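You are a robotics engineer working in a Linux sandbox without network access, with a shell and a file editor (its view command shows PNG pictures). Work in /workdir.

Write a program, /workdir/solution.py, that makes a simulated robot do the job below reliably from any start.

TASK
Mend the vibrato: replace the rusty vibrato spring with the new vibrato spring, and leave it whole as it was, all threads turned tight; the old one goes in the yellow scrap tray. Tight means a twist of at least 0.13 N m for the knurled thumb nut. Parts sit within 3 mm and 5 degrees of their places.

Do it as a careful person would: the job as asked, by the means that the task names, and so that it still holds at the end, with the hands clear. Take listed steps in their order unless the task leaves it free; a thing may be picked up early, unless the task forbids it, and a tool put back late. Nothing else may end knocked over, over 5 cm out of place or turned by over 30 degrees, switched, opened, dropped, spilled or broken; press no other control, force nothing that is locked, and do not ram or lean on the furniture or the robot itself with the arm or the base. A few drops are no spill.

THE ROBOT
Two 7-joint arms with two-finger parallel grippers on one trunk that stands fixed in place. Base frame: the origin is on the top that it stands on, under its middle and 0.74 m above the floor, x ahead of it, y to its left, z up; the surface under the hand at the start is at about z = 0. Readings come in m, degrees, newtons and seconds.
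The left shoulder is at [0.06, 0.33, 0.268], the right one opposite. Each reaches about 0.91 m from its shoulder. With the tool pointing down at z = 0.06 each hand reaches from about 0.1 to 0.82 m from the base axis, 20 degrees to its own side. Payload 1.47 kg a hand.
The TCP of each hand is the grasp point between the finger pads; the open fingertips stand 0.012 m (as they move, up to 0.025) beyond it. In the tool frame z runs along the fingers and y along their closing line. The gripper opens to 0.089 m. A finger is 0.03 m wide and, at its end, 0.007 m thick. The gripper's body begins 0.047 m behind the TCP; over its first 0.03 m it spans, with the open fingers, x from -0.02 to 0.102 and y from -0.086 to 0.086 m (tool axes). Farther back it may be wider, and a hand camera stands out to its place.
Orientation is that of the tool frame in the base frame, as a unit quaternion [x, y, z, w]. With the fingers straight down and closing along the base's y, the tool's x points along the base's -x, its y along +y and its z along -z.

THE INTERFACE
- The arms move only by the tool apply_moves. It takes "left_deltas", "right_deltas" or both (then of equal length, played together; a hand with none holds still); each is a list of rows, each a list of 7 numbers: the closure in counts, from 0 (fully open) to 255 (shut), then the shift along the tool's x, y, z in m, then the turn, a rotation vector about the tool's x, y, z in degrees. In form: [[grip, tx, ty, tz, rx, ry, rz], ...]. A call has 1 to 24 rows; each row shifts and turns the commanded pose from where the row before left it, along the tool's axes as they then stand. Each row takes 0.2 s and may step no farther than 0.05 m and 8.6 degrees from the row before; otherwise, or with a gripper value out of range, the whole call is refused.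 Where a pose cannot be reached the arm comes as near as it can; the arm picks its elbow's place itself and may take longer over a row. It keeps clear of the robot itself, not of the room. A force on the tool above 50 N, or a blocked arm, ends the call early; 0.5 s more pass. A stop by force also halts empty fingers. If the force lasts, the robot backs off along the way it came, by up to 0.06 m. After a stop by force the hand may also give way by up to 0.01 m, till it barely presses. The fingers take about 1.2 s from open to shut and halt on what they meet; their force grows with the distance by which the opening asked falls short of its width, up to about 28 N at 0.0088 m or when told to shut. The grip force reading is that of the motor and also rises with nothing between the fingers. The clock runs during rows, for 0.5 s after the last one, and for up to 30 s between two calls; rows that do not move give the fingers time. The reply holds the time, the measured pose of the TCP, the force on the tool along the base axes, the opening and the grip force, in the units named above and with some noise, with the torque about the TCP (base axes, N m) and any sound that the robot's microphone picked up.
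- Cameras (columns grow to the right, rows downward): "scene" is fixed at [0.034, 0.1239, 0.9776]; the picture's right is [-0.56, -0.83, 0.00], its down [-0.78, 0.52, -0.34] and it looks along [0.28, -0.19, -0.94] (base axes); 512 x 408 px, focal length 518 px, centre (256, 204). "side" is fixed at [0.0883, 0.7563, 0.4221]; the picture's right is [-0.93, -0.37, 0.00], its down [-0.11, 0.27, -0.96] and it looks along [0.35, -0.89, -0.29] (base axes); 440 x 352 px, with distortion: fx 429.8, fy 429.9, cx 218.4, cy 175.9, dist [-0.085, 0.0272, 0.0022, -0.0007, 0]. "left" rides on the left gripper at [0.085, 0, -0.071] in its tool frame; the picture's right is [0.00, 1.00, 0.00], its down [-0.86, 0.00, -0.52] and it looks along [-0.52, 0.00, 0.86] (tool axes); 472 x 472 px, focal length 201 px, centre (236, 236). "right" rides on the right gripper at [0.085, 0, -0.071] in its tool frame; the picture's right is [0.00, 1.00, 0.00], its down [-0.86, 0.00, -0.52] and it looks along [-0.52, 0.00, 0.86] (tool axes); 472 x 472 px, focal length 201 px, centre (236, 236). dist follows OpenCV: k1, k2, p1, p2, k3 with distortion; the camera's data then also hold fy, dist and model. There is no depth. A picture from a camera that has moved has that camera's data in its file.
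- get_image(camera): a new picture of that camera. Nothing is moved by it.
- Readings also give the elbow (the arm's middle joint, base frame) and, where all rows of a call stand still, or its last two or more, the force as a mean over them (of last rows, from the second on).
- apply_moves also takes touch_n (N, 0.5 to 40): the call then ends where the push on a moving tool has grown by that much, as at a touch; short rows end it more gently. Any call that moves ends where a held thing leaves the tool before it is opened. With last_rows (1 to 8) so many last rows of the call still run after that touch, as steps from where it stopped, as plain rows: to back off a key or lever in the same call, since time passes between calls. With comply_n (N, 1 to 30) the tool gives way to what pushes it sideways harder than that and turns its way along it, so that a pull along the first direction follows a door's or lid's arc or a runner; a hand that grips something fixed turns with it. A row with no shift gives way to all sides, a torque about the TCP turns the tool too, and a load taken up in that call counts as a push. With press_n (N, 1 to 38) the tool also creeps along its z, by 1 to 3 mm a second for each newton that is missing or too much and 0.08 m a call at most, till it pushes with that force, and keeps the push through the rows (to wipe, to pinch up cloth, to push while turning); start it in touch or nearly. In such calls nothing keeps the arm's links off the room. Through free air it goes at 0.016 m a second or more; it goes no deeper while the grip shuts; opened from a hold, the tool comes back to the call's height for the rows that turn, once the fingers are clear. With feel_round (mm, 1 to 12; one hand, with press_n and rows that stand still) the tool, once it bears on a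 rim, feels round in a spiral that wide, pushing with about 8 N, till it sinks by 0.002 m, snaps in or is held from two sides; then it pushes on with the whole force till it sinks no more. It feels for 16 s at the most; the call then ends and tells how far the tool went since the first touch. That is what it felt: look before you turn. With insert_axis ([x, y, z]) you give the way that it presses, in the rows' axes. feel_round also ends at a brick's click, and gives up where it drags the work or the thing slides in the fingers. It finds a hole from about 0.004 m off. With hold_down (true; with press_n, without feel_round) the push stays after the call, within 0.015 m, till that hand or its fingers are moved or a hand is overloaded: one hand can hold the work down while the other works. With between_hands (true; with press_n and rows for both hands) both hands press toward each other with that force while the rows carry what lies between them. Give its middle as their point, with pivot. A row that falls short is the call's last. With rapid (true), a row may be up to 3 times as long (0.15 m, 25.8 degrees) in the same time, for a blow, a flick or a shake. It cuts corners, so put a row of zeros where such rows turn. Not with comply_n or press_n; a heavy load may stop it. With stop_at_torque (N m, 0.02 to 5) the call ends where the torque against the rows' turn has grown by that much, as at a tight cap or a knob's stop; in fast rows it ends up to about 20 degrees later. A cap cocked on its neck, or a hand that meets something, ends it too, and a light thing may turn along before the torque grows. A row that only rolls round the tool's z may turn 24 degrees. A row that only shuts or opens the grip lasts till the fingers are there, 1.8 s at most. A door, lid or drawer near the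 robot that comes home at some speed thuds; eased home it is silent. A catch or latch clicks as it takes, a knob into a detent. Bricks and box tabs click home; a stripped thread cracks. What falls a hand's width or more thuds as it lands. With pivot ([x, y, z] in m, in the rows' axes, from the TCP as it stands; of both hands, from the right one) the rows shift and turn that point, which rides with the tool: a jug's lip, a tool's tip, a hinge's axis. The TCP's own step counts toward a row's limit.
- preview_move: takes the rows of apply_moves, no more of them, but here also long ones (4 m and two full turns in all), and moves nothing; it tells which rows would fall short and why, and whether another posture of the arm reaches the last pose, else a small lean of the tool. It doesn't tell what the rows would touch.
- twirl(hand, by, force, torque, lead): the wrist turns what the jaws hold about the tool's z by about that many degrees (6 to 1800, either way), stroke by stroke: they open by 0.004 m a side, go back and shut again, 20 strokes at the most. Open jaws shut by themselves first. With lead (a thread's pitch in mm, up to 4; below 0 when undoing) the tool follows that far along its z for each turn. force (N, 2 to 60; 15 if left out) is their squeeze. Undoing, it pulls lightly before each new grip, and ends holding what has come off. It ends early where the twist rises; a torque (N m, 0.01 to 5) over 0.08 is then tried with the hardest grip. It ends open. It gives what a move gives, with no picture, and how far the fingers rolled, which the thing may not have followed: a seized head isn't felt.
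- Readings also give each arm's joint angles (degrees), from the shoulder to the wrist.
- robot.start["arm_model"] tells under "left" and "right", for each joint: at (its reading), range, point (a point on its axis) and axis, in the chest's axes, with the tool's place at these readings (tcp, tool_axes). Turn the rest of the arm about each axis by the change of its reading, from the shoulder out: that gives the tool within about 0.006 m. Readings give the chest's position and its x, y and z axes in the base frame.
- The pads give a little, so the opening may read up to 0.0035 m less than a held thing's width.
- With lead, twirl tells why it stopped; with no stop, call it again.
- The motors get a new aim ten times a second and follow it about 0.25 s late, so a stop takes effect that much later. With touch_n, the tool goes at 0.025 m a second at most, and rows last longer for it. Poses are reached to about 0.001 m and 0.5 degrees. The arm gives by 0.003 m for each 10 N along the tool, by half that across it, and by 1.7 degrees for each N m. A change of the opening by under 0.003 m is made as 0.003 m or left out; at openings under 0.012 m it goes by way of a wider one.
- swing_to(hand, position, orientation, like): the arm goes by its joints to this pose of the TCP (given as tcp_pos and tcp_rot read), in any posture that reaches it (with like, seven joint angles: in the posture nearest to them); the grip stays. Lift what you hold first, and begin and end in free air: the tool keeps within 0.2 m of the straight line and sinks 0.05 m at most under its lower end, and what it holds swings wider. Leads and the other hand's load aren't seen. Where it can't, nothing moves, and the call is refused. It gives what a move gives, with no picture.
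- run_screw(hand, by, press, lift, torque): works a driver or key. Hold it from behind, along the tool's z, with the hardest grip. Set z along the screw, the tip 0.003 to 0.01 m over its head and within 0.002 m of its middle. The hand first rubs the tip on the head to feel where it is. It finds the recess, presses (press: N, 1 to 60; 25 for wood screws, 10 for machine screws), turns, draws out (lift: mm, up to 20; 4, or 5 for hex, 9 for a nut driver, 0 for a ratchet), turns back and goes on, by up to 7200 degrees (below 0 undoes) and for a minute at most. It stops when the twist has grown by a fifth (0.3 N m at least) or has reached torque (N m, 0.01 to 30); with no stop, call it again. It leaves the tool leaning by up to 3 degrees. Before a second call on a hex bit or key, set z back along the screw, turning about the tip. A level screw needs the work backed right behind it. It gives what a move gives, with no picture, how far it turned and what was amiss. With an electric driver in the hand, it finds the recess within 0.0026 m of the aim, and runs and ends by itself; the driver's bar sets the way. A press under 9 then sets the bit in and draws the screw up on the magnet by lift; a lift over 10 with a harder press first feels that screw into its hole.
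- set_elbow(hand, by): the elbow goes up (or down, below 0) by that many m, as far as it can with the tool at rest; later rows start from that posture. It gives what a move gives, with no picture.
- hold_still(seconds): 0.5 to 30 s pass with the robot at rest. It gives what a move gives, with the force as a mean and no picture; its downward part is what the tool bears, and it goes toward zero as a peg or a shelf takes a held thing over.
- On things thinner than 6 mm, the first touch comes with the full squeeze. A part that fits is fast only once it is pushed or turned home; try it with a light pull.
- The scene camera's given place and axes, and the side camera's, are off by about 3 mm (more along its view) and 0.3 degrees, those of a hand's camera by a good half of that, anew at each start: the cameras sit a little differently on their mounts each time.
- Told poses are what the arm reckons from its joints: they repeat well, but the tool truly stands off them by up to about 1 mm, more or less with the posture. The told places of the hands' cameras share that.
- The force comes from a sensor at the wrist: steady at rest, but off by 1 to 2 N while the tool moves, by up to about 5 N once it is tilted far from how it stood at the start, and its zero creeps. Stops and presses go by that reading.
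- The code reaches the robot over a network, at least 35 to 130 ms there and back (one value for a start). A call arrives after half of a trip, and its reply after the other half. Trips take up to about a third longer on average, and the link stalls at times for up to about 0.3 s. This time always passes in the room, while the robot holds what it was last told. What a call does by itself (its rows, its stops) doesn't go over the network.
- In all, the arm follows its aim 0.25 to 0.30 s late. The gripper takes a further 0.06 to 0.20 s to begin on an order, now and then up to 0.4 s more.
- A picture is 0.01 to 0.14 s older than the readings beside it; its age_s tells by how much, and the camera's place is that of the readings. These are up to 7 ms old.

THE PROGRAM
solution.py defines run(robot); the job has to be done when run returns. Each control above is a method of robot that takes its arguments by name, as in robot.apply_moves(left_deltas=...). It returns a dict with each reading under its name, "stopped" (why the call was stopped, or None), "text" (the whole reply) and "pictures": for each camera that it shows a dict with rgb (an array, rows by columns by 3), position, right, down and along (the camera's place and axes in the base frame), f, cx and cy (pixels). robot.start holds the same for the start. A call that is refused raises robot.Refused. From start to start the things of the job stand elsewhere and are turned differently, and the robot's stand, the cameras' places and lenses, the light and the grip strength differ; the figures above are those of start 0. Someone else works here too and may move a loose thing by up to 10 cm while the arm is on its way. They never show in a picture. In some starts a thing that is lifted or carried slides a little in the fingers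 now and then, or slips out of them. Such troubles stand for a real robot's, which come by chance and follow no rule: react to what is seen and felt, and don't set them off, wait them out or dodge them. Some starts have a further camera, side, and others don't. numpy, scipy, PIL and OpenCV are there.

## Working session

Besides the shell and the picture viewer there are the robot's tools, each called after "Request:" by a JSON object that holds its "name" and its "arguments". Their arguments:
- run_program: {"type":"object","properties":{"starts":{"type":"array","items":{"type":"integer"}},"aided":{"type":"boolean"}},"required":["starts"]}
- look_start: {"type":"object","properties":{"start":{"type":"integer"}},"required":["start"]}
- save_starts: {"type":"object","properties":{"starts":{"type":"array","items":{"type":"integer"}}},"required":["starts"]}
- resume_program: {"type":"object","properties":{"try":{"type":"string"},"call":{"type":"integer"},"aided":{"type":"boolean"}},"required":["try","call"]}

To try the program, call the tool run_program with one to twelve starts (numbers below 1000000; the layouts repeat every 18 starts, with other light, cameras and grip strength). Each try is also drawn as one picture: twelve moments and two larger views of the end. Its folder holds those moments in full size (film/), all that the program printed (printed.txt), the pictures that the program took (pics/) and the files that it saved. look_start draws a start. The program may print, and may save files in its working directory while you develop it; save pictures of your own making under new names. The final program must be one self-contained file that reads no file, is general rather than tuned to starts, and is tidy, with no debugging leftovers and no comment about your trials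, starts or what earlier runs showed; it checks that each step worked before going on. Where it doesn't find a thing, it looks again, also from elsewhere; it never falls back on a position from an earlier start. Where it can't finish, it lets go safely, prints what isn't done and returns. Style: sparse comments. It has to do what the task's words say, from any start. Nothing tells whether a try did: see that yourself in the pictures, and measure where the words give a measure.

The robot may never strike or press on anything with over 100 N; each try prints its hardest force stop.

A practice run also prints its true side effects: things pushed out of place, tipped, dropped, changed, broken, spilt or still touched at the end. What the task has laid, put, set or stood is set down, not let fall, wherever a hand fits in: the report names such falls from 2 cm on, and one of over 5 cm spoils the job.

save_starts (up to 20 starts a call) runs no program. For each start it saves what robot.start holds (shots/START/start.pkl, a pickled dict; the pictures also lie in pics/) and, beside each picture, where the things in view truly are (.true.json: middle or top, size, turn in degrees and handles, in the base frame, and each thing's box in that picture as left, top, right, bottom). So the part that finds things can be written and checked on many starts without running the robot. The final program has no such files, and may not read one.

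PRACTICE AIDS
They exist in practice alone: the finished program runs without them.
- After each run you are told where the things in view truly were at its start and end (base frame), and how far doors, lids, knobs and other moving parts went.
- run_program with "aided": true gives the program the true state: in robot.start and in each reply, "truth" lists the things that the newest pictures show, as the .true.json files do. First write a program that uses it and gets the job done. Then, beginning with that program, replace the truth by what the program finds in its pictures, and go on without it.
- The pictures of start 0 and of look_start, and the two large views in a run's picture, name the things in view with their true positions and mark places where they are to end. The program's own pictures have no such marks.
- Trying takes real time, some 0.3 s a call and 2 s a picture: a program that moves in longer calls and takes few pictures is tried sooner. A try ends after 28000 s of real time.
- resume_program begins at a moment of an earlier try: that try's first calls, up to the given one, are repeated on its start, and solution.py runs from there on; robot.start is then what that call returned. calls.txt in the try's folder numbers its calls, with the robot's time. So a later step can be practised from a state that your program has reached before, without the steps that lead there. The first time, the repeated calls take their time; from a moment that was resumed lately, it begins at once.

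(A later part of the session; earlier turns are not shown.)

```bash
cd /workdir && cat src/b_vision.py
```

```text
# ---------------------------------------------------------------- vision

class View:
    """A picture with its camera."""

    def __init__(self, picture):
        self.f, self.middle = picture["f"], np.array([picture["cx"], picture["cy"]]) - 0.5
        self.eye = np.array(picture["position"], float)
        self.axes = np.array([picture[key] for key in ("right", "down", "along")])
        rgb = cv2.GaussianBlur(picture["rgb"].astype(np.float32), (0, 0), 0.7) + 3
        self.root = np.sqrt(rgb)
        self.warm = np.log(rgb[..., 0] / rgb[..., 1])
        self.yellow = np.log(rgb[..., 1] / rgb[..., 2])
        self.maps = {}

    def project(self, points):
        q = (points - self.eye) @ self.axes.T
        return q[..., :2] / np.maximum(q[..., 2:], 1e-3) * self.f + self.middle

    def pixel_size(self, point):
        return float((point - self.eye) @ self.axes[2] / self.f)

    @staticmethod
    def read(image, pixels):
        return cv2.remap(image, np.asarray(pixels, np.float32), None, cv2.INTER_LINEAR)

    def colour(self, material):
        """How much each pixel looks like the material, from 0 to 1."""
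        if material not in self.maps:
            self.maps[material] = material(self).astype(np.float32)
        return self.maps[material]

    def plan(self, material, grid):
        return self.read(self.colour(material), self.project(grid))

    def beside(self, image, points, tangents, offsets):
        """Samples of the image to the sides of a curve, at offsets in pixels."""
        here = self.project(points)
        along = self.project(points + 1e-4 * tangents) - here
        normal = along[:, ::-1] * [1, -1] / (np.linalg.norm(along, axis=1, keepdims=True) + 1e-9)
        return self.read(image, here + np.array(offsets)[:, None, None] * normal)

    def edge(self, points, tangents, reach=1.0):
        """How clear an edge the picture has along a curve, from 0 to 1."""
        a, b = self.beside(self.root, points, tangents, (-reach, reach))
        step = np.linalg.norm(a - b, axis=-1)
        return float(np.mean(step / (step + 2.0)))


def brass(view):
    shining = ramp(view.yellow - view.warm, 0.22, 0.32) * ramp(view.root[..., 1], 13.5, 14.5)
    return np.maximum(shining, ramp(view.yellow, 0.55, 0.85) * ramp(view.warm, 0.85, 0.65))


def fibre(view):
    return ramp(view.warm, 0.45, 0.85) * ramp(view.warm - view.yellow, 0.1, 0.4)


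def rust(view):
    return ramp(view.warm, 0.25, 0.42) * ramp(view.warm, 0.9, 0.7) * ramp(view.yellow - view.warm, 0.55, 0.25)


def wood(view):
    return ramp(view.warm + view.yellow, 0.35, 0.55) * ramp(view.yellow, 0.85, 0.7) * ramp(view.warm, 0.6, 0.45)


def yellow(view):
    return ramp(view.yellow, 0.5, 0.66) * ramp(view.warm, 0.7, 0.55)


def colourless(view):
    return ramp(view.yellow, 0.45, 0.35) * ramp(view.warm, 0.35, 0.25)


def chrome(view):
    blue = view.root[..., 2]
    ground = cv2.medianBlur((blue * 15).astype(np.uint8), 61) / 15
    return ramp(blue - ground, 0.5, 1.5) * colourless(view)


def bright_wire(view):
    thin = cv2.morphologyEx(view.root[..., 2], cv2.MORPH_TOPHAT, np.ones((9, 9), np.uint8))
    return ramp(thin, 0.4, 1.0) * colourless(view)


def glitter(view):
    return ramp(cv2.morphologyEx(view.root[..., 2], cv2.MORPH_GRADIENT, np.ones((3, 3))), 0.6, 1.6) * colourless(view)


def clutter(view):
    return ramp(cv2.morphologyEx(view.root, cv2.MORPH_GRADIENT, np.ones((3, 3))).max(-1), 0.5, 1.0)


def blur(plan, inner, outer):
    """The mean of a plan over a ring round each of its cells."""
    distance = np.linalg.norm(grid_round((0, 0), outer, 0), axis=-1)
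    ring = ((inner <= distance) & (distance < outer)).astype(np.float32)
    return cv2.filter2D(plan, -1, ring / ring.sum())


def match(view, material, pattern, centre, half, z, angles=range(0, 360, 5)):
    """Best place and turn of a pattern of weighted boxes, as seen from above."""
    reach = max(np.hypot(max(-x0, x1), max(-y0, y1)) for x0, x1, y0, y1, _ in pattern)
    grid, window = grid_round(centre, half, z), grid_round((0, 0), reach, 0)
    plan = view.plan(material, grid)
    best = (None, -np.inf)
    for angle in angles:
        local, kernel = turned(window, -angle), np.zeros(window.shape[:2], np.float32)
        for *bounds, weight in pattern:
            kernel[inside(local, *bounds)] = weight
        scores = cv2.filter2D(plan, -1, kernel / kernel.clip(0).sum(), borderType=cv2.BORDER_CONSTANT)
        if scores.max() > best[1]:
            best = (Frame(flat(grid[np.unravel_index(scores.argmax(), scores.shape)]), angle), float(scores.max()))
    return best


def fit_edges(score, start, steps):
    """Climbs an edge score, first with a wide reach, then with a narrow one."""
    steps = np.array(steps, float)
    for reach, share, halvings in ((4.0, 1, 2), (2.0, 1 / 3, 2), (1.0, 1 / 6, 4)):
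        start, quality = climb(lambda pose: score(pose, reach), start, steps * share, halvings)
    return start, quality


# The vibrato's frame has its origin under the stud and its y along the handle.
BLOCK_EDGES = joined(rectangle(-0.0242, 0.0958, -0.08, 0.08, BLOCK_Z),
                     rectangle(0.0263, 0.0698, -0.0118, 0.0158, PLATE_Z, 0.0012))
BLOCK_PATTERN = [(-0.05, 0.122, -0.106, 0.106, -0.5), (-0.036, 0.108, -0.048, 0.048, 1),
                 (-0.002, 0.074, -0.092, 0.092, 1), (-0.024, 0.096, -0.08, 0.08, 1),
                 (-0.014, 0.086, -0.068, 0.054, -0.7)]
TRAY_PATTERN = [(-0.065, 0.065, -0.057, 0.057, -1), (-0.05, 0.05, -0.0425, 0.0425, 1)]


def block_edge(view, pose, reach=1.0):
    points, tangents = BLOCK_EDGES
    return view.edge(flat(pose) + turned(points, pose[2]), turned(tangents, pose[2]), reach)


def fit_block(view, guess):
    start = [*guess.origin[:2], guess.angle]
    pose, quality = max(fit_edges(lambda p, reach: block_edge(view, p, reach), start, [0.003, 0.003, 1.5]),
                        climb(lambda p: block_edge(view, p), start, [0.0005, 0.0005, 0.25]), key=lambda fit: fit[1])
    return Frame(flat(pose), wrap(pose[2])), quality


def seek_block(view, near, half):
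    """Finds the vibrato by its wooden block, then by its edges, whichever way round it stands."""
    frame, score = match(view, wood, BLOCK_PATTERN, near, half, BLOCK_Z)
    guesses = (frame, Frame(frame.at([0.072, 0, 0]), frame.angle + 180))
    frame, quality = max((fit_block(view, guess) for guess in guesses), key=lambda fit: fit[1])
    return frame, quality * (score > 0.3)


@dataclass
class Sighting:
    """Where a part is: the middle of its bore, its lean from upright and the heading of lean or handle."""
    centre: np.ndarray
    lean: float = 0.0
    heading: float = 0.0
    quality: float = 0.0


@dataclass(eq=False)
class Part:
    name: str
    radius: float
    height: float
    seat: float     # height of its underside on the stud
    bite: float     # how far the fingertips reach past its middle
    squeeze: float  # the opening asked to hold it
    snag: float     # the least by which it stays high when it misses its seat

    @property
    def top(self):
        return self.seat + self.height

    def reach_down(self, seen):
        """How far the part reaches below its middle."""
        lean = np.radians(seen.lean)
        return self.radius * abs(np.sin(lean)) + self.height / 2 * abs(np.cos(lean))

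    def must_be_stood(self, seen):
        return seen.lean > 55 and self is not OLD_SPRING

    def box(self, seen):
        return -self.radius, self.radius, -self.radius, self.radius, seen.centre[2] + self.reach_down(seen)


@dataclass(eq=False)
class Ring(Part):
    material: object
    bore: float

    def likeness(self, views, grid):
        plan = np.min([view.plan(self.material, grid) for view in views], 0)
        return blur(plan, 0, self.radius) - blur(plan, self.radius + 0.007, self.radius + 0.014)

    def spots(self, views, centre, half, heights):
        """Places where a patch of the part's colour and size shows, the clearest first."""
        grids = np.array([grid_round(centre, half + 0.04, z) for z in heights])
        scores = np.array([self.likeness(views, grid) for grid in grids])
        scores[np.linalg.norm(flat(centre)[:2] - grids[..., :2], axis=-1) > half] = 0
        while scores.max() > 0.15:
            spot = grids[np.unravel_index(scores.argmax(), scores.shape)]
            scores[np.linalg.norm(grids[..., :2] - spot[:2], axis=-1) < 0.02] = 0
            yield Sighting(spot)

    def overlap(self, view, near):
        """Makes a function that tells how well the part's outline covers its colour in the picture."""
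        scale = view.pixel_size(near)
        half = int((0.024 + self.radius) / scale)
        corner = np.round(view.project(near)) - half
        span = np.arange(2 * half + 1)
        patch = view.read(view.colour(self.material), np.stack(np.meshgrid(span, span), -1) + corner)
        hole, margin = (cv2.getStructuringElement(cv2.MORPH_ELLIPSE, (2 * int(size / scale) + 3,) * 2)
                        for size in (self.bore, 0.003))
        patch = cv2.morphologyEx(patch, cv2.MORPH_CLOSE, hole)

        def share(centre, axis):
            rim = circle(centre, self.radius, axis)[0]
            rims = view.project(np.vstack([rim + axis * self.height / 2, rim - axis * self.height / 2]))
            hull = cv2.convexHull(((rims - corner) * 16).astype(np.int32))
            shape = cv2.fillConvexPoly(np.zeros(patch.shape, np.uint8), hull, 255, cv2.LINE_AA, 4)
            covered, around = shape / np.float32(255), cv2.dilate(shape, margin) / np.float32(255)
            both = (patch * covered).sum()
            return both / (covered.sum() + (patch * around).sum() - both + 1)

        return share

    def fit_outline(self, views, near, starts, turn_steps, bonus=lambda centre, axis: 0):
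        """Fits the outline to the colour in all views; the quality is that of the worst one."""
        shares = [self.overlap(view, near) for view in views]

        def score(pose):
            axis = direction(pose[4], pose[3])
            return np.mean([share(pose[:3], axis) for share in shares]) + bonus(pose[:3], axis)

        steps = np.array([0.003, 0.003, 0.004, *turn_steps])
        rough = max((climb(score, [*near, *start], steps, 1) for start in starts), key=lambda fit: fit[1])
        pose, _ = climb(score, rough[0], steps / 2, 3)
        axis = direction(pose[4], pose[3])
        quality = min(share(pose[:3], axis) for share in shares) + bonus(pose[:3], axis)
        axis = axis if axis[2] >= 0 else -axis
        return Sighting(pose[:3], float(np.degrees(np.arccos(axis[2]))), bearing(axis), float(quality))

    def rim_edge(self, view, centre, axis=UP):
        axis = axis * np.sign(axis @ (view.eye - centre)) * self.height / 2
        near, far, axis = centre + axis, centre - axis, axis / np.linalg.norm(axis)
        points, tangents = circle(far, self.radius, axis, 48)
        facing = (points - far) @ (view.eye - far) > self.radius ** 2
        return view.edge(*joined(circle(near, self.radius, axis, 48), circle(near, self.bore, axis),
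                                 (points[facing], tangents[facing])))

    def sharpen(self, views, seen, turn_step):
        def score(pose):
            return np.mean([self.rim_edge(view, pose[:3], direction(pose[4], pose[3])) for view in views])

        pose, edge = climb(score, [*seen.centre, seen.lean, seen.heading], [0.0006, 0.0006, 0.0012, turn_step, turn_step])
        return Sighting(pose[:3], abs(pose[3]), pose[4], seen.quality), edge

    def examine(self, views, guess):
        upright = self.fit_outline(views, guess.centre, [(0, 0)], (0, 0))
        starts = [(90, h) for h in range(0, 180, 30)] + [(30, h) for h in range(0, 360, 90)]
        leaning = self.fit_outline(views, upright.centre, starts, (12, 15))
        (upright, upright_edge), (leaning, leaning_edge) = self.sharpen(views, upright, 0), self.sharpen(views, leaning, 3)
        leans = leaning.lean > 12 and leaning.quality + 2 * leaning_edge > upright.quality + 2 * upright_edge + 0.06
        seen = leaning if leans else upright
        return seen if seen.quality > (0.66 if leans else 0.58) else None


class Coil(Ring):
    """A bright spring, known by its top turn when it stands and by its bands when it lies."""

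    def likeness(self, views, grid):
        wire, busy = (np.min([view.plan(material, grid) for view in views], 0) for material in (glitter, clutter))
        return blur(wire, 0, self.radius) - blur(busy, 0.021, 0.04)

    def top_turn(self, view, centre):
        points, tangents = circle(centre + UP * 0.011, 0.0094, UP, 48)
        side = 0.0024 / view.pixel_size(centre)
        a, middle, b = view.beside(view.root[..., 2], points, tangents, (-side, 0, side))
        ridge = (middle - (a + b) / 2).reshape(12, 4).mean(1)
        return float(np.mean(ridge / (np.abs(ridge) + 0.7)))

    def bands(self, view, centre, axis):
        along, angle = np.meshgrid(np.linspace(-0.011, 0.011, 23), np.radians(np.linspace(-60, 60, 9)))
        along, angle, sideways = along.reshape(-1, 1), angle.reshape(-1, 1), np.cross(axis, UP)
        points = centre + along * axis + 0.01 * (np.sin(angle) * sideways + np.cos(angle) * UP)
        wire = np.cos(angle) * sideways - np.sin(angle) * UP
        steps = np.array([0.0011 * wire, -0.0011 * wire, 0.0011 * axis + 0 * wire, -0.0011 * axis + 0 * wire])
        grey = view.read(view.root[..., 2], view.project(points + steps))
        change = np.abs(grey[::2] - grey[1::2])
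        with_wire, across_wire = np.mean(change / (change + 1), axis=1)
        return float(across_wire - with_wire)

    def examine(self, views, guess):
        def ring(centre):
            return np.mean([self.top_turn(view, centre) for view in views])

        def banded(centre, axis):
            return np.mean([self.bands(view, centre, axis) for view in views])

        rough = self.fit_outline(views, guess.centre, [(0, 0)], (0, 0))
        shifts = np.mgrid[-4:5:2, -4:5:2, -9:10:3].reshape(3, -1).T * 0.001
        starts = sorted(rough.centre + shifts, key=ring)[-4:]
        centre, clear = max((climb(ring, start, [0.001, 0.001, 0.002]) for start in starts), key=lambda fit: fit[1])
        if clear > 0.55 and rough.quality > 0.35:
            return Sighting(centre, quality=clear)
        lying = self.fit_outline(views, rough.centre, [(90, h) for h in range(0, 180, 30)], (0, 15), banded)
        return lying if lying.quality > 0.55 and banded(lying.centre, direction(lying.heading)) > 0.12 else None


class Lever(Part):
    """The vibrato arm; its frame has its origin in the stud's hole and its x along the handle."""
    OUTLINE = [(-0.048, 0.009), (0.009, 0.0125), (0.013, 0.009), (0.013, 0.006), (0.133, 0.008)]
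    EDGES = joined(polygon(OUTLINE + [(x, -y) for x, y in OUTLINE[::-1]], 0.003),
                   circle(np.array([0, 0, 0.005]), 0.0033, UP, 40),
                   circle(np.array([-0.038, 0, 0.005]), 0.0028, UP, 30))
    PATTERN = [(-0.06, 0.145, -0.021, 0.021, -0.5), (-0.05, 0.014, -0.013, 0.013, 0), (0, 0.136, -0.01, 0.01, 0),
               (-0.047, 0.012, -0.009, 0.009, 1), (0.012, 0.132, -0.006, 0.006, 1)]

    def box(self, seen):
        return -0.05, 0.136, *super().box(seen)[2:]

    def spots(self, views, centre, half, heights):
        for z in heights[::2]:
            frame, score = match(views[0], chrome, self.PATTERN, centre, half + 0.14, z + 0.005, range(0, 360, 4))
            if score > 0.25:
                yield Sighting(flat(frame.origin, z), 0, frame.angle)

    def examine(self, views, guess):
        def score(pose, reach):
            turn = Rotation.from_euler("ZY", pose[3:], degrees=True).as_matrix().T
            return np.mean([view.edge(pose[:3] + self.EDGES[0] @ turn, self.EDGES[1] @ turn, reach) for view in views])

        steps = [0.003, 0.003, 0.003, 1.5, 2]
        starts = [guess.centre + along * direction(guess.heading) for along in (0, -0.005, 0.005)]
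        pose, quality = max((fit_edges(score, [*start, guess.heading, 0], steps) for start in starts),
                            key=lambda fit: fit[1])
        return Sighting(pose[:3], abs(pose[4]), pose[3], quality) if quality > 0.5 else None


OLD_SPRING = Ring("rusty spring", 0.011, 0.025, 0.036, 0.002, 0.0, 0.0028, rust, 0.0077)
NEW_SPRING = Coil("new spring", 0.011, 0.025, 0.036, 0.002, 0.0, 0.0028, bright_wire, 0.0077)
ARM = Lever("vibrato arm", 0.011, 0.010, 0.061, 0.004, 0.0, 0.006)
WASHER = Ring("washer", 0.0131, 0.003, 0.071, 0.0045, 0.016, 0.006, fibre, 0.0035)
NUT = Ring("thumb nut", 0.0105, 0.011, 0.074, 0.004, 0.0, 0.0018, brass, 0.0033)



def fit_mount(views, turns, block):
    """The vibrato's place and the camera's error on its mount that best explain looks from several sides."""
    def clarity(view, pose, reach):
        return block_edge(view, pose, reach) + NUT.rim_edge(view, flat(pose, NUT.top - NUT.height / 2))

    def error(values):
        return np.array([values[3] - 0.65 * values[5], values[4], values[5]])

    def score(values, reach):
        for view, eye, turn in zip(views, eyes, turns):
            view.eye = eye - turn @ error(values)
        return np.mean([clarity(view, values, reach) for view in views])

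    eyes = [view.eye for view in views]
    poses = grid_round(block.origin, 0.012, block.angle, 0.001).reshape(-1, 3)
    seen = [max(poses, key=lambda pose: clarity(view, pose, 2.0))[:2] for view in views]
    system = np.vstack([np.hstack([np.eye(2), turn[:2, :2]]) for turn in turns])
    x, y, *lateral = np.linalg.lstsq(system, np.concatenate(seen), rcond=None)[0]
    values, quality = fit_edges(score, [x, y, block.angle, *lateral, 0], [0.0006, 0.0006, 1, 0.0006, 0.0006, 0.003])
    return Frame(flat(values), values[2]), error(values), quality
```

```bash
cd /workdir && cat src/c_hand.py
```

```text
# ---------------------------------------------------------------- hands

def rows_between(start, turn, goal, closure, stride, arc):
    """Rows that lead from a position and rotation to a pose, turning by 'turn' about the vertical."""
    position, rotation = start
    rest = (rotation.inv() * Rotation.from_euler("z", -turn, degrees=True) * goal.rotation).as_rotvec()
    shift = goal.position - position
    count = int(max(1, np.ceil(np.linalg.norm(shift) / stride), np.ceil((abs(turn) + np.degrees(np.linalg.norm(rest))) / arc)))
    stages = [Rotation.from_euler("z", turn * share, degrees=True) * rotation * Rotation.from_rotvec(rest * share)
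              for share in np.linspace(0, 1, count + 1)]
    return [[closure, *a.inv().apply(shift / count).tolist(), *(a.inv() * b).as_rotvec(degrees=True).tolist()]
            for a, b in zip(stages, stages[1:])]


def gripper_points(opening):
    """Points on the outside of the gripper, in the tool frame."""
    half = opening / 2
    fingers = [(x, side * (half + out), z) for x in (-0.015, 0, 0.015) for side in (-1, 1)
               for out, z in ((0, TIP), (0.009, TIP), (0.016, 0.012), (0.024, -0.015), (0.04, -0.035))]
    body = [(x, y, z) for y in np.linspace(-0.05, 0.05, 9) for x, z in ((-0.022, -0.047), (0.022, -0.047), (-0.045, -0.1))]
    camera = [(x, y, -0.047) for x in np.linspace(0.04, 0.105, 7) for y in (-0.02, -0.007, 0.007, 0.02)]
    return np.array(fingers + body + camera + [(-0.06, 0, -0.2)])


class Hand:
    def __init__(self, robot, name):
        self.robot, self.name, self.side = robot, name, 1 if name == "left" else -1
        self.column = flat(robot.start["arm_model"][name]["point"][0])
        self.lens_error = np.zeros(3)
        self.closure, self.resting = 0, False
        self.held = self.lost = self.offset = None
        self.upright_tilt = self.handle = 0.0
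        self.reply = robot.start
        self.adopt_pose()

    def reading(self, key):
        return np.array(self.reply[f"{self.name}_{key}"])

    @property
    def position(self):
        return self.reading("tcp_pos")

    @property
    def rotation(self):
        return Rotation.from_quat(self.reading("tcp_rot"))

    def easy_yaw(self, point):
        """The yaw at which the wrist is in the middle of its range."""
        return self.side * 180 + bearing(point - self.column)

    def pose(self, position, yaw, tilt=0.0):
        easy = self.easy_yaw(position)
        return Pose(np.array(position, float), easy + wrap(yaw - easy), tilt)

    def adopt_pose(self):
        """Takes the measured pose as the commanded one."""
        self.aim = (self.position, self.rotation)
        rough = self.easy_yaw(self.position) + self.side * self.reading("joint angles")[6]
        yaw = rough + wrap(bearing(self.rotation.apply([0, 1, 0])) - 90 - rough)
        ahead = self.rotation.apply([0, 0, 1])
        self.goal = Pose(self.position, yaw, float(np.degrees(np.arctan2(ahead @ direction(yaw), -ahead[2]))))

    def accept(self, reply):
        self.reply, self.resting = reply, False
        if self.held and ("left the tool" in (reply["stopped"] or "") or self.reading("opening") < 0.018):
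            self.lost, self.held = self.held, None
            self.adopt_pose()
            raise Setback(f"the {self.lost.name} slipped out of the fingers")
        return reply["stopped"]

    def play(self, rows, **options):
        return self.accept(self.robot.apply_moves(**{f"{self.name}_deltas": rows}, **options))

    def move(self, goal, stride=0.04, **options):
        """Moves in a straight line; tells whether something stopped it."""
        rows = rows_between(self.aim, goal.yaw - self.goal.yaw, goal, self.closure, stride, 8.4)
        for first in range(0, len(rows), 24):
            if self.play(rows[first:first + 24], **options):
                self.adopt_pose()
                return True
        error, twist = self.position - goal.position, (goal.rotation.inv() * self.rotation).as_rotvec()
        if np.linalg.norm(error) > 0.002 or np.linalg.norm(twist) > 0.03:
            self.adopt_pose()
        else:
            self.aim = (goal.position + 0.3 * error, goal.rotation * Rotation.from_rotvec(0.3 * twist))
            self.goal = goal
        return False

    def reach(self, goal, tolerance=0.003, stride=0.04):
        for _ in range(3):
            if self.move(goal, stride):
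                raise Setback(f"the {self.name} hand was stopped: {self.reply['stopped']}")
            if gap(self.position, goal.position) < tolerance and abs(self.position[2] - goal.position[2]) < 0.002:
                return
        if np.linalg.norm(self.position - goal.position) > 0.003:
            raise Setback(f"the {self.name} hand fell short")

    def rise(self, z=CRUISE_Z, stride=0.02):
        if self.position[2] < z - 0.003:
            self.move(self.goal.at_height(z), stride)

    def route(self, goal):
        """Poses on the way to a goal at cruising height, round the arm's own column."""
        start, way = flat(self.goal.position), flat(goal.position - self.goal.position)
        share = (self.column - start) @ way / (way @ way + 1e-9)
        outward = start + share * way - self.column
        if 0.1 < share < 0.9 and np.linalg.norm(outward) < 0.2:
            point = self.column + 0.25 * direction(np.clip(bearing(outward), -60, 60))
            z = max(self.goal.position[2], goal.position[2])
            return [Pose(flat(point, z), (self.goal.yaw + goal.yaw) / 2, goal.tilt), goal]
        return [goal]

    def travel(self, goal):
        self.rise()
        for stage in self.route(goal):
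            self.reach(stage)
        if not goal.tilt:
            self.straighten()

    def straighten(self):
        """Raises the elbow again where it has sagged."""
        if self.reading("elbow")[2] < 0.44:
            self.accept(self.robot.set_elbow(hand=self.name, by=0.2))

    def can_reach(self, goal):
        start, yaw, rows = self.aim, self.goal.yaw, []
        for stage in [self.goal.at_height(max(CRUISE_Z, self.goal.position[2])), *self.route(goal.at_height(CRUISE_Z)), goal]:
            rows += rows_between(start, stage.yaw - yaw, stage, self.closure, 0.3, 45)
            start, yaw = (stage.position, stage.rotation), stage.yaw
        return "short" not in self.robot.preview_move(**{f"{self.name}_deltas": rows[:24]})["text"]

    def lower(self, goal, force=3.0):
        """Goes down gently to a pose; tells whether it touched something first."""
        return self.move(goal, 0.002, touch_n=force)

    def approach(self, goal, margin):
        """Comes straight down by touch, the last 'margin' of the way gently."""
        over = goal.at_height(min(goal.position[2] + margin, CRUISE_Z))
        return self.move(over, 0.005, touch_n=3) or self.lower(goal)

    def set_opening(self, opening, wait=True):
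        self.closure = float(np.interp(opening, [0, 0.008, 0.0188, 0.03, 0.054, 0.0888], [255, 230, 200, 170, 100, 0]))
        if wait:
            self.play([[self.closure, 0, 0, 0, 0, 0, 0]])

    def grip(self, part, centre, upright_tilt=0.0):
        self.set_opening(part.squeeze)
        if not 2 * part.radius - 0.003 < self.reading("opening") < 2 * part.radius + 0.008:
            raise Setback(f"the grip missed the {part.name}")
        self.held, self.upright_tilt = part, upright_tilt
        self.offset = self.rotation.inv().apply(centre - self.position) * [1, 0, 1]

    def release(self):
        width, self.held = self.reading("opening"), None
        self.set_opening(width + 0.012)

    def carrying(self, centre, yaw, tilt=0.0):
        """The pose that brings the middle of the held part to a point."""
        return self.pose(centre - Pose(centre, yaw, tilt).rotation.apply(self.offset), yaw, tilt)

    def feel_for_hole(self):
        self.play([[self.closure, 0, 0, 0, 0, 0, 0]] * 2, press_n=8, feel_round=4)
        self.adopt_pose()

    def twirl(self, by, **options):
        self.held = None
        self.accept(self.robot.twirl(hand=self.name, by=by, force=20, lead=float(np.sign(by)), **options))
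        self.adopt_pose()
        return self.reply["stopped"] or ""

    def look(self):
        view = View(self.robot.get_image(camera=self.name)["pictures"][self.name])
        view.eye -= self.rotation.apply(self.lens_error)
        return view

    def resting_pose(self):
        return self.pose([0.3, 0.45 * self.side, 0.3], 150 * self.side)

    def unfold(self):
        """Swings the arm to its resting place, in a plain posture."""
        goal = self.resting_pose()
        self.accept(self.robot.swing_to(hand=self.name, position=goal.position.tolist(),
                                        orientation=goal.rotation.as_quat().tolist(), like=[-20, -45, 0, 135, 0, 88, -10]))
        self.adopt_pose()
        self.resting = True

    def rest(self):
        if not self.resting:
            self.rise(0.17, 0.04)
            for stage in self.route(self.resting_pose()):
                self.move(stage)
            self.straighten()
            self.resting = True
```

```bash
cd /workdir && cat src/d_job.py
```

```text
# ---------------------------------------------------------------- the job

# Boxes (x0, x1, y0, y1, top) in the vibrato's frame; later ones lie over earlier ones.
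WORKPLACE = [(-0.059, 0.161, -0.29, 0.31, BOARD_Z), (-0.036, 0.108, -0.048, 0.048, 0.024),
             (-0.002, 0.074, -0.092, 0.092, 0.024), (-0.024, 0.096, -0.08, 0.08, BLOCK_Z),
             (-0.02, 0.087, -0.07, 0.055, PLATE_Z), (-0.006, 0.09, 0.03, 0.048, 0.052),
             (-0.008, 0.092, -0.046, -0.03, 0.058), (-0.008, 0.008, -0.046, -0.03, 0.07),
             (-0.007, 0.007, -0.007, 0.007, STUD_Z), (-0.018, -0.002, 0.172, 0.188, 0.028),
             (0.095, 0.125, 0.266, 0.274, 0.02), (0.21, 1, -0.4, 0.4, 0.05), (0.25, 1, -0.4, 0.4, 0.15)]
TRAY = [(-0.051, 0.051, -0.044, 0.044, 0.036), (-0.044, 0.044, -0.037, 0.037, TRAY_Z)]
ARM_REST = (0.11, 0.155)
NUT_SPOTS = [(0.065, 0.125), (0.055, 0.17), (0.135, 0.07), (0.05, 0.22), (0.135, -0.07)]
SPRING_SPOTS = [(0.13, -0.13), (0.07, -0.14), (0.0, -0.14), (0.135, -0.08), (0.13, -0.2), (0.135, 0.07)]
ASSEMBLY = [NEW_SPRING, ARM, WASHER, NUT]


class Job:
    def __init__(self, robot):
        self.robot = robot
        self.hands = self.left, self.right = Hand(robot, "left"), Hand(robot, "right")
        self.block = self.tray = None
        self.stack = {part: part.top for part in (OLD_SPRING, ARM, WASHER, NUT)}
        self.loose = {}
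        self.fallen = {}    # parts that are out of place, with the number of failed attempts to get them
        self.unseated = None
        self.prepared = self.scrapped = False
        self.failed_grasps = []

    # ---- room

    def other(self, hand):
        return self.right if hand is self.left else self.left

    def use(self, hand):
        self.other(hand).rest()
        return hand

    def hand_for(self, point, swap=False):
        hand = self.left if self.block.local(point)[1] > -0.05 else self.right
        return self.use(self.other(hand) if swap else hand)

    def work_yaw(self, hand):
        return self.block.angle + 90 * hand.side

    def on_stud(self, part):
        return Sighting(self.block.at([0, 0, self.stack[part] - part.height / 2]), 0, self.block.angle + 90)

    def heights(self, points, without=None):
        """Height of whatever stands under these points."""
        boxes = [(self.block, box) for box in WORKPLACE]
        if self.tray:
            boxes += [(self.tray, box) for box in TRAY]
        for part, seen in {**self.loose, **{part: self.on_stud(part) for part in self.stack}}.items():
            if part is not without:
                boxes.append((Frame(seen.centre, seen.heading), part.box(seen)))
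        tops = np.zeros(np.shape(points)[:-1])
        for frame, (*bounds, top) in boxes:
            tops = np.where(inside(frame.local(points), *bounds), top if top == TRAY_Z else np.maximum(tops, top), tops)
        return tops

    def choose(self, hand, options, opening, part):
        """The pose, of (pose, cost) pairs, that best keeps the gripper clear and lies within reach."""
        def cost(pose):
            points = pose.position + pose.rotation.apply(gripper_points(opening))
            room = points[:, 2] - self.heights(points, part)
            wrist = pose.position + pose.rotation.apply([0, 0, -0.24])
            cramped = max(0, 0.215 - gap(wrist, hand.column))
            twisted = max(0, abs(pose.yaw - hand.easy_yaw(pose.position)) - 110)
            return 10000 * max(0, -room.min()) + 20 * np.sum(np.maximum(0, 0.01 - room)) + 300 * cramped + twisted / 10

        for total, pose in sorted(((own + cost(pose), pose) for pose, own in options), key=lambda pair: pair[0])[:16]:
            if total < 350 and hand.can_reach(pose):
                return pose
        raise Setback(f"the {hand.name} hand has no way to get at the {part.name}")

    # ---- finding things

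    def scene(self):
        self.left.rest()
        self.right.rest()
        return View(self.robot.get_image(camera="scene")["pictures"]["scene"])

    def look_at(self, hand, point, ahead=0.045, aside=0.0, z=CRUISE_Z, yaw=None):
        yaw = self.work_yaw(hand) if yaw is None else yaw
        position = flat(point, z) - Pose(point, yaw).rotation.apply([ahead, aside, 0])
        away = flat(position - hand.column)
        position += away * max(0, 0.2 / np.linalg.norm(away) - 1)
        hand.rise()
        if not hand.held:
            hand.set_opening(0.0888, wait=False)
        for stage in hand.route(hand.pose(position, yaw)):
            hand.move(stage)
        hand.straighten()
        return hand.look()

    def surveys(self, hands):
        """Pictures of the whole workplace, from one place after another."""
        yield self.scene()
        for hand in hands:
            for x, y in ((0.24, 0.16), (0.24, -0.04), (0.34, 0.32)):
                yield self.look_at(self.use(hand), (x, y * hand.side), 0.04, 0, 0.24, 90 * hand.side)

    def find_block(self):
        for view in self.surveys(self.hands):
            self.block, quality = seek_block(view, (0.3, 0), 0.4)
            if quality > 0.15:
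                middle = self.block.at([0.036, 0, 0])
                self.block, quality = seek_block(self.look_at(self.use(self.left), middle, 0.03, 0, 0.16, 90), middle, 0.2)
                if quality > 0.38:
                    return
        raise Setback("the vibrato was not found")

    def calibrate(self, hand):
        """Finds how the hand's camera sits on its mount, from three looks at the stud."""
        hand.lens_error = np.zeros(3)
        views, turns = [], []
        for turn in (90, 0, -90):
            yaw = hand.easy_yaw(self.block.origin) + turn * hand.side
            views.append(self.look_at(hand, self.block.origin, 0.01, 0, CRUISE_Z - 0.002, yaw))
            turns.append(hand.rotation.as_matrix())
        block, error, quality = fit_mount(views, turns, self.block)
        if quality < 0.78 or np.linalg.norm(error) > 0.012:
            raise Setback(f"the {hand.name} camera's looks at the stud do not agree")
        self.block, hand.lens_error = block, error

    def register(self, hand):
        """Measures the vibrato's place anew, from over the stud."""
        for ahead, z in ((0.0, CRUISE_Z), (0.04, 0.18), (0.0, CRUISE_Z)):
            view = self.look_at(hand, self.block.origin, ahead, 0, z)
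            block, quality = fit_block(view, self.block)
            if quality < 0.5:
                block, quality = max((block, quality), seek_block(view, self.block.origin, 0.25), key=lambda fit: fit[1])
            if quality > 0.44:
                moved, self.block = gap(block.origin, self.block.origin), block
                if z == CRUISE_Z and moved < 0.01:
                    return
        raise Setback("the vibrato could not be measured")

    def find_tray(self, hand=None):
        def views():
            if self.tray and hand:
                yield self.look_at(hand, self.tray.origin, 0.085, 0, 0.15)
            yield from self.surveys([hand] if hand else [])

        for view in views():
            tray, score = match(view, yellow, TRAY_PATTERN, self.block.origin, 0.45, 0.028, range(0, 180, 5))
            if score > 0.7:
                self.tray = tray
                return True
        return False

    def plausible(self, part, point):
        """Whether a part could be here: the arm's bright metal passes for the new spring, the tray for brass."""
        if point[0] < 0 or self.block.local(point)[0] > 0.24 or min(gap(point, hand.column) for hand in self.hands) < 0.09:
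            return False
        arm = self.on_stud(ARM) if ARM in self.stack else self.loose.get(ARM)
        if part is NEW_SPRING and arm:
            return not inside(Frame(arm.centre, arm.heading).local(point), -0.056, 0.142, -0.018, 0.018)
        return not (part is NUT and self.tray and inside(self.tray.local(point), *TRAY[0][:4]))

    def supported(self, part, seen):
        """Whether the part, as seen, rests on something."""
        tops = self.heights(grid_round(seen.centre, 0.05 if part is ARM else 0.016, 0), part)
        return tops.min() - 0.004 < seen.centre[2] - part.reach_down(seen) < tops.max() + 0.02

    def settle(self, part, seen, eye):
        """Moves a sighting along the line of sight to where the part would rest, if that is near."""
        sunk = self.heights(seen.centre, part) + part.reach_down(seen) - seen.centre[2]
        if not 3 < seen.lean < 75 and -0.003 < sunk < part.height / 2:
            seen.centre = seen.centre + (eye - seen.centre) * sunk / (eye[2] - seen.centre[2])

    def leads(self, part):
        """Places at which to look for a loose part, the likeliest first."""
        def spots(view, near, half):
            found = (s for s in part.spots([view], near, half, [0.02]) if self.plausible(part, s.centre))
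            return sorted(islice(found, 8), key=lambda s: self.heights(s.centre, part) > 0.025)[:4]

        last = self.loose.pop(part, None)
        if last:
            yield from [last] if last.quality else []
            yield from spots(self.look_at(self.hand_for(last.centre), last.centre, 0.05, 0, 0.2), last.centre, 0.2)
            yield last
        for view in self.surveys(self.hands):
            yield from spots(view, self.block.origin, 0.45)

    def inspect(self, hand, part, lead):
        """Looks at a place from several sides, until two of the pictures show the part there."""
        point = lead.centre + (0.02 * direction(lead.heading) if part is ARM else 0)
        earlier = []
        for ahead, aside in ((0.045, -0.04), (0.045, 0.04), (-0.005, 0.055), (-0.005, -0.055)):
            view = self.look_at(hand, point, ahead, aside)
            for views in ([other, view] for other in earlier):
                guesses = islice(part.spots(views, lead.centre, 0.035, np.arange(0.005, 0.095, 0.008)), 5)
                for guess in chain([lead] if lead.quality else [], guesses):
                    seen = part.examine(views, guess)
                    if seen and self.plausible(part, seen.centre):
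                        self.settle(part, seen, (views[0].eye + view.eye) / 2)
                        if self.supported(part, seen):
                            return seen
            earlier.append(view)
        return None

    def find(self, part, swap=False):
        tried = []
        for lead in self.leads(part):
            if all(gap(lead.centre, place) > 0.02 for place in tried):
                tried.append(lead.centre)
                hand = self.hand_for(lead.centre, swap)
                seen = self.inspect(hand, part, lead)
                if seen:
                    self.loose[part] = seen
                    return hand, seen
        raise Setback(f"the {part.name} was not found")

    # ---- handling parts

    def grasps(self, hand, part, seen):
        """Poses from which to grip a part, each with a cost; the straight and central ones cost least."""
        round_and_level = seen.lean < 12 and part is not ARM
        yaws = self.work_yaw(hand) + np.arange(0, 360, 30) if round_and_level else seen.heading + np.array([0, 180])
        to_stand = part.must_be_stood(seen)
        tilts = {18: 0, 9: 1, 0: 2} if to_stand else {0: 0, 14: 8, -14: 8}
        for yaw, tilt, shift in product(yaws, tilts, (0, -0.007, 0.007)):
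            offset = Pose(seen.centre, yaw, tilt).rotation.apply([shift - 0.004 * to_stand, 0, TIP - part.bite])
            pose = hand.pose(seen.centre - offset, yaw, tilt)
            repeats = sum(gap(pose.position, old.position) < 0.005 and abs(wrap(2 * (yaw - old.yaw))) < 70
                          for old in self.failed_grasps)
            yield pose, tilts[tilt] + 1000 * abs(shift) + 25 * repeats + abs(wrap(yaw - self.work_yaw(hand))) / 100

    def grasp(self, hand, part, seen):
        """Picks a loose part up; tells whether it now sits squarely in the fingers."""
        opening = 2 * part.radius + 0.013
        goal = self.choose(hand, self.grasps(hand, part, seen), opening, part)
        hand.set_opening(opening, wait=False)
        hand.travel(goal.at_height(CRUISE_Z))
        self.failed_grasps.append(goal)
        hand.approach(goal, part.bite + part.radius + 0.005)
        if hand.position[2] > goal.position[2] + part.bite + 0.0005:
            raise Setback(f"the fingers met something on their way to the {part.name}")
        hand.grip(part, seen.centre, goal.tilt - 72 * part.must_be_stood(seen))
        self.failed_grasps.pop()
        hand.handle = wrap(seen.heading - goal.yaw)
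        hand.rise(stride=0.01)
        return seen.lean < (4 if part is ARM else 12) and goal.tilt == 0 and abs(hand.offset[0]) < 0.003

    def unstack(self, part):
        """Notes that a part no longer counts as fitted, and is yet to be put away."""
        self.loose[part], self.fallen[part], self.unseated = self.on_stud(part), 0, None
        del self.stack[part]

    def take_from_stud(self, hand, part):
        self.register(hand)
        seen = self.on_stud(part)
        goal = hand.pose(seen.centre + UP * (TIP - part.bite), self.work_yaw(hand))
        hand.set_opening(2 * part.radius + 0.012)
        if hand.approach(goal, 0.016) and hand.position[2] > goal.position[2] + 0.002:
            raise Setback(f"the fingers met something on their way to the {part.name}")
        if part is NUT:
            self.unscrew(hand)
            seen.centre = hand.position - UP * (TIP - part.bite)
        self.unstack(part)
        hand.grip(part, seen.centre)
        hand.handle = 90 - 90 * hand.side
        hand.rise(stride=0.006)

    def unscrew(self, hand):
        for _ in range(6):
            if "come off" in hand.twirl(-1500):
                return
        raise Setback("the thumb nut does not come off")

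    def set_down(self, hand, places):
        """Sets the held part down at one of the places, whichever is freest."""
        part, tilt = hand.held, hand.upright_tilt
        yaws = [self.block.angle + 90 - hand.handle] if part is ARM else self.work_yaw(hand) + np.arange(0, 360, 30)
        options = []
        for rank, place in enumerate(places):
            under = self.heights(grid_round(place, part.radius + 0.004, 0), part)
            centre = flat(place, self.heights(place, part) + part.height / 2 + 0.003 * (abs(tilt) > 30))
            crowded = 100 * (under.max() > centre[2] - part.height / 2 + 0.001)
            options += [(hand.carrying(centre, yaw, tilt), rank + crowded + abs(wrap(yaw - self.work_yaw(hand))) / 100)
                        for yaw in yaws]
        goal = self.choose(hand, options, 2 * part.radius + 0.012, part)
        hand.travel(goal.at_height(CRUISE_Z))
        if not hand.move(goal.at_height(goal.position[2] + 0.012), 0.005, touch_n=3):
            if not hand.lower(goal.at_height(goal.position[2] - 0.018)):
                raise Setback(f"nothing took the weight of the {part.name}")
        centre = hand.position + hand.rotation.apply(hand.offset)
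        hand.release()
        self.loose[part] = Sighting(centre, 0, goal.yaw + hand.handle, 1.0)
        self.fallen.pop(part, None)
        hand.rise()

    def park(self, hand):
        part = hand.held
        spots = [ARM_REST] if part is ARM else NUT_SPOTS if part in (NUT, WASHER) else SPRING_SPOTS
        places = [self.block.at([*spot, 0]) for spot in spots]
        nut = self.loose.get(NUT)
        if part is WASHER and nut and nut.lean == 0:
            # On the nut the washer stands clear of the board and is easy to grip again.
            places.insert(0, nut.centre)
        self.set_down(hand, places)

    def fetch(self, part, swap):
        """Gets a loose part squarely into a hand, setting it down and taking it anew if need be."""
        for _ in range(4):
            hand, seen = self.find(part, swap)
            if self.grasp(hand, part, seen):
                return hand
            self.park(hand)
            swap = False
        raise Setback(f"the {part.name} does not come to stand straight")

    def stack_height(self, hand):
        """Feels, with the fingertips astride the stud, how high the parts on it reach."""
        self.register(hand)
        hand.set_opening(0.013)
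        goal = hand.pose(self.block.at([0, 0, 0.05 + TIP]), self.work_yaw(hand))
        hand.reach(goal.at_height(0.118), 0.001)
        hand.move(goal, 0.003, touch_n=3)
        height = hand.position[2] - TIP - 0.0005
        hand.rise()
        return height

    def seat(self, hand, level):
        """Works the held part down the stud until the TCP is at the level; tells how far it stays above."""
        feels = 0
        for _ in range(8):
            before = hand.position[2]
            hand.lower(hand.goal.at_height(level - 0.006), 4)
            if hand.position[2] < level + hand.held.snag:
                break
            if before - hand.position[2] < 0.001:
                feels += 1
                if feels > 2:
                    break
                hand.feel_for_hole()
        return hand.position[2] - level

    def put_on_stud(self, hand):
        part = hand.held
        self.register(hand)
        seat = self.block.at([0, 0, part.seat + part.height / 2 + 0.006 * (part is NUT)])
        yaw = self.block.angle + 90 - hand.handle if part is ARM else self.work_yaw(hand)
        goal = hand.carrying(seat, yaw)
        entry = goal.position[2] + STUD_Z - seat[2] + part.height / 2
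        hand.travel(goal.at_height(CRUISE_Z))
        hand.reach(goal.at_height(min(entry + 0.006, CRUISE_Z)), 0.0006, 0.01)
        short = self.seat(hand, goal.position[2])
        if short > (0.002 if part is NUT else 0.008):
            hand.rise(stride=0.006)
            self.park(hand)
            raise Setback(f"the {part.name} did not go onto the stud")
        self.loose.pop(part, None)
        self.fallen.pop(part, None)
        self.stack[part] = part.top + 0.006 * (part is NUT)
        if part is not NUT:
            hand.release()

    def tighten(self, hand):
        return any("torque" in hand.twirl(1500, torque=0.2) for _ in range(6))

    # ---- steps

    def recover(self):
        for hand in self.hands:
            if hand.held:
                self.let_go(hand)
            elif hand.position[2] < CRUISE_Z - 0.01 and hand.reading("opening") > 0.015 and hand.closure > 180:
                hand.release()
            if hand.lost:
                self.loose[hand.lost], self.fallen[hand.lost] = Sighting(flat(hand.position, BOARD_Z)), 0
                hand.lost = None
            hand.rise()

    def let_go(self, hand):
        part = hand.held
        try:
            hand.lower(hand.goal.at_height(0.015))
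            hand.release()
        except Setback:
            pass
        hand.lost = part

    def prepare(self, _, swap):
        for hand in self.hands if swap else self.hands[::-1]:
            if not hand.resting:
                hand.unfold()
        self.find_block()
        for hand in self.hands:
            self.calibrate(self.use(hand))
        self.find_tray()
        self.prepared = True

    def hold(self, part, swap):
        """Takes a part that is to come off, from the stud or from where it fell."""
        if part in self.stack:
            hand = self.use(self.right if (part in (OLD_SPRING, NEW_SPRING)) != swap else self.left)
            self.take_from_stud(hand, part)
        else:
            hand, seen = self.find(part, swap)
            self.grasp(hand, part, seen)
        return hand

    def remove(self, part, swap):
        self.park(self.hold(part, swap))

    def in_tray(self, point):
        return bool(inside(self.tray.local(point), -0.045, 0.045, -0.038, 0.038)) and point[2] < 0.04

    def scrap(self, part, swap):
        hand = self.hold(part, swap)
        for _ in range(3):
            before = self.tray
            if not self.find_tray(hand):
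                raise Unfinished("the scrap tray was not found")
            if before and gap(before.origin, self.tray.origin) < 0.02:
                break
        self.set_down(hand, [self.tray.at([x, 0, 0]) for x in (0, -0.015, 0.015)])
        hand, seen = self.find(part)
        if not (self.find_tray(hand) and self.in_tray(seen.centre)):
            raise Setback("the rusty spring is not in the tray")
        self.scrapped = True

    def mount(self, part, swap):
        hand = self.fetch(part, swap)
        self.put_on_stud(hand)
        self.unseated = part
        tight = part is not NUT or self.tighten(hand)
        self.stack[part] = self.stack_height(hand)
        if self.stack[part] < part.top - 0.002:
            self.unstack(part)
            raise Setback(f"the {part.name} is not on the stud")
        if self.stack[part] > part.top + 0.002 or not tight:
            raise Setback(f"the {part.name} is not home")
        self.unseated = None

    def next_step(self):
        """What to do next, and with which part; None when all is done."""
        if not self.prepared:
            return self.prepare, None
        top = next(reversed(self.stack), None)
        due = next((part for part in ASSEMBLY if part not in self.stack), None) if self.scrapped else OLD_SPRING
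        # A fallen part that cannot be got may lie under the arm's handle, so the arm comes off to free it.
        if self.unseated or (ARM in self.stack and max(self.fallen.values(), default=0) >= 2):
            return self.remove, top
        for part in reversed(self.fallen):
            if part is not due:
                return self.remove, part
        if due is OLD_SPRING:
            return (self.scrap, due) if top in (OLD_SPRING, None) else (self.remove, top)
        return due and (self.mount, due)

    def undone(self):
        missing = [part for part in ASSEMBLY if part not in self.stack or part is self.unseated or not self.scrapped]
        return ["put the rusty spring in the tray"] * (not self.scrapped) + [f"fit the {part.name}" for part in missing]

    def run(self):
        setbacks = in_a_row = 0
        while self.next_step() and setbacks < 30 and in_a_row < 8:
            step, part = self.next_step()
            try:
                step(part, swap=in_a_row % 3 == 2)
                in_a_row = 0
            except (Setback, self.robot.Refused) as setback:
                print(f"Setback: {setback}.")
                setbacks, in_a_row = setbacks + 1, in_a_row + 1
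                if part and part not in self.stack:
                    self.fallen[part] = self.fallen.get(part, 0) + 1
                self.recover()
        for hand in self.hands:
            hand.rest()
        print(f"Not done: {', '.join(self.undone())}." if self.undone() else "The vibrato is mended.")


def run(robot):
    Job(robot).run()
```

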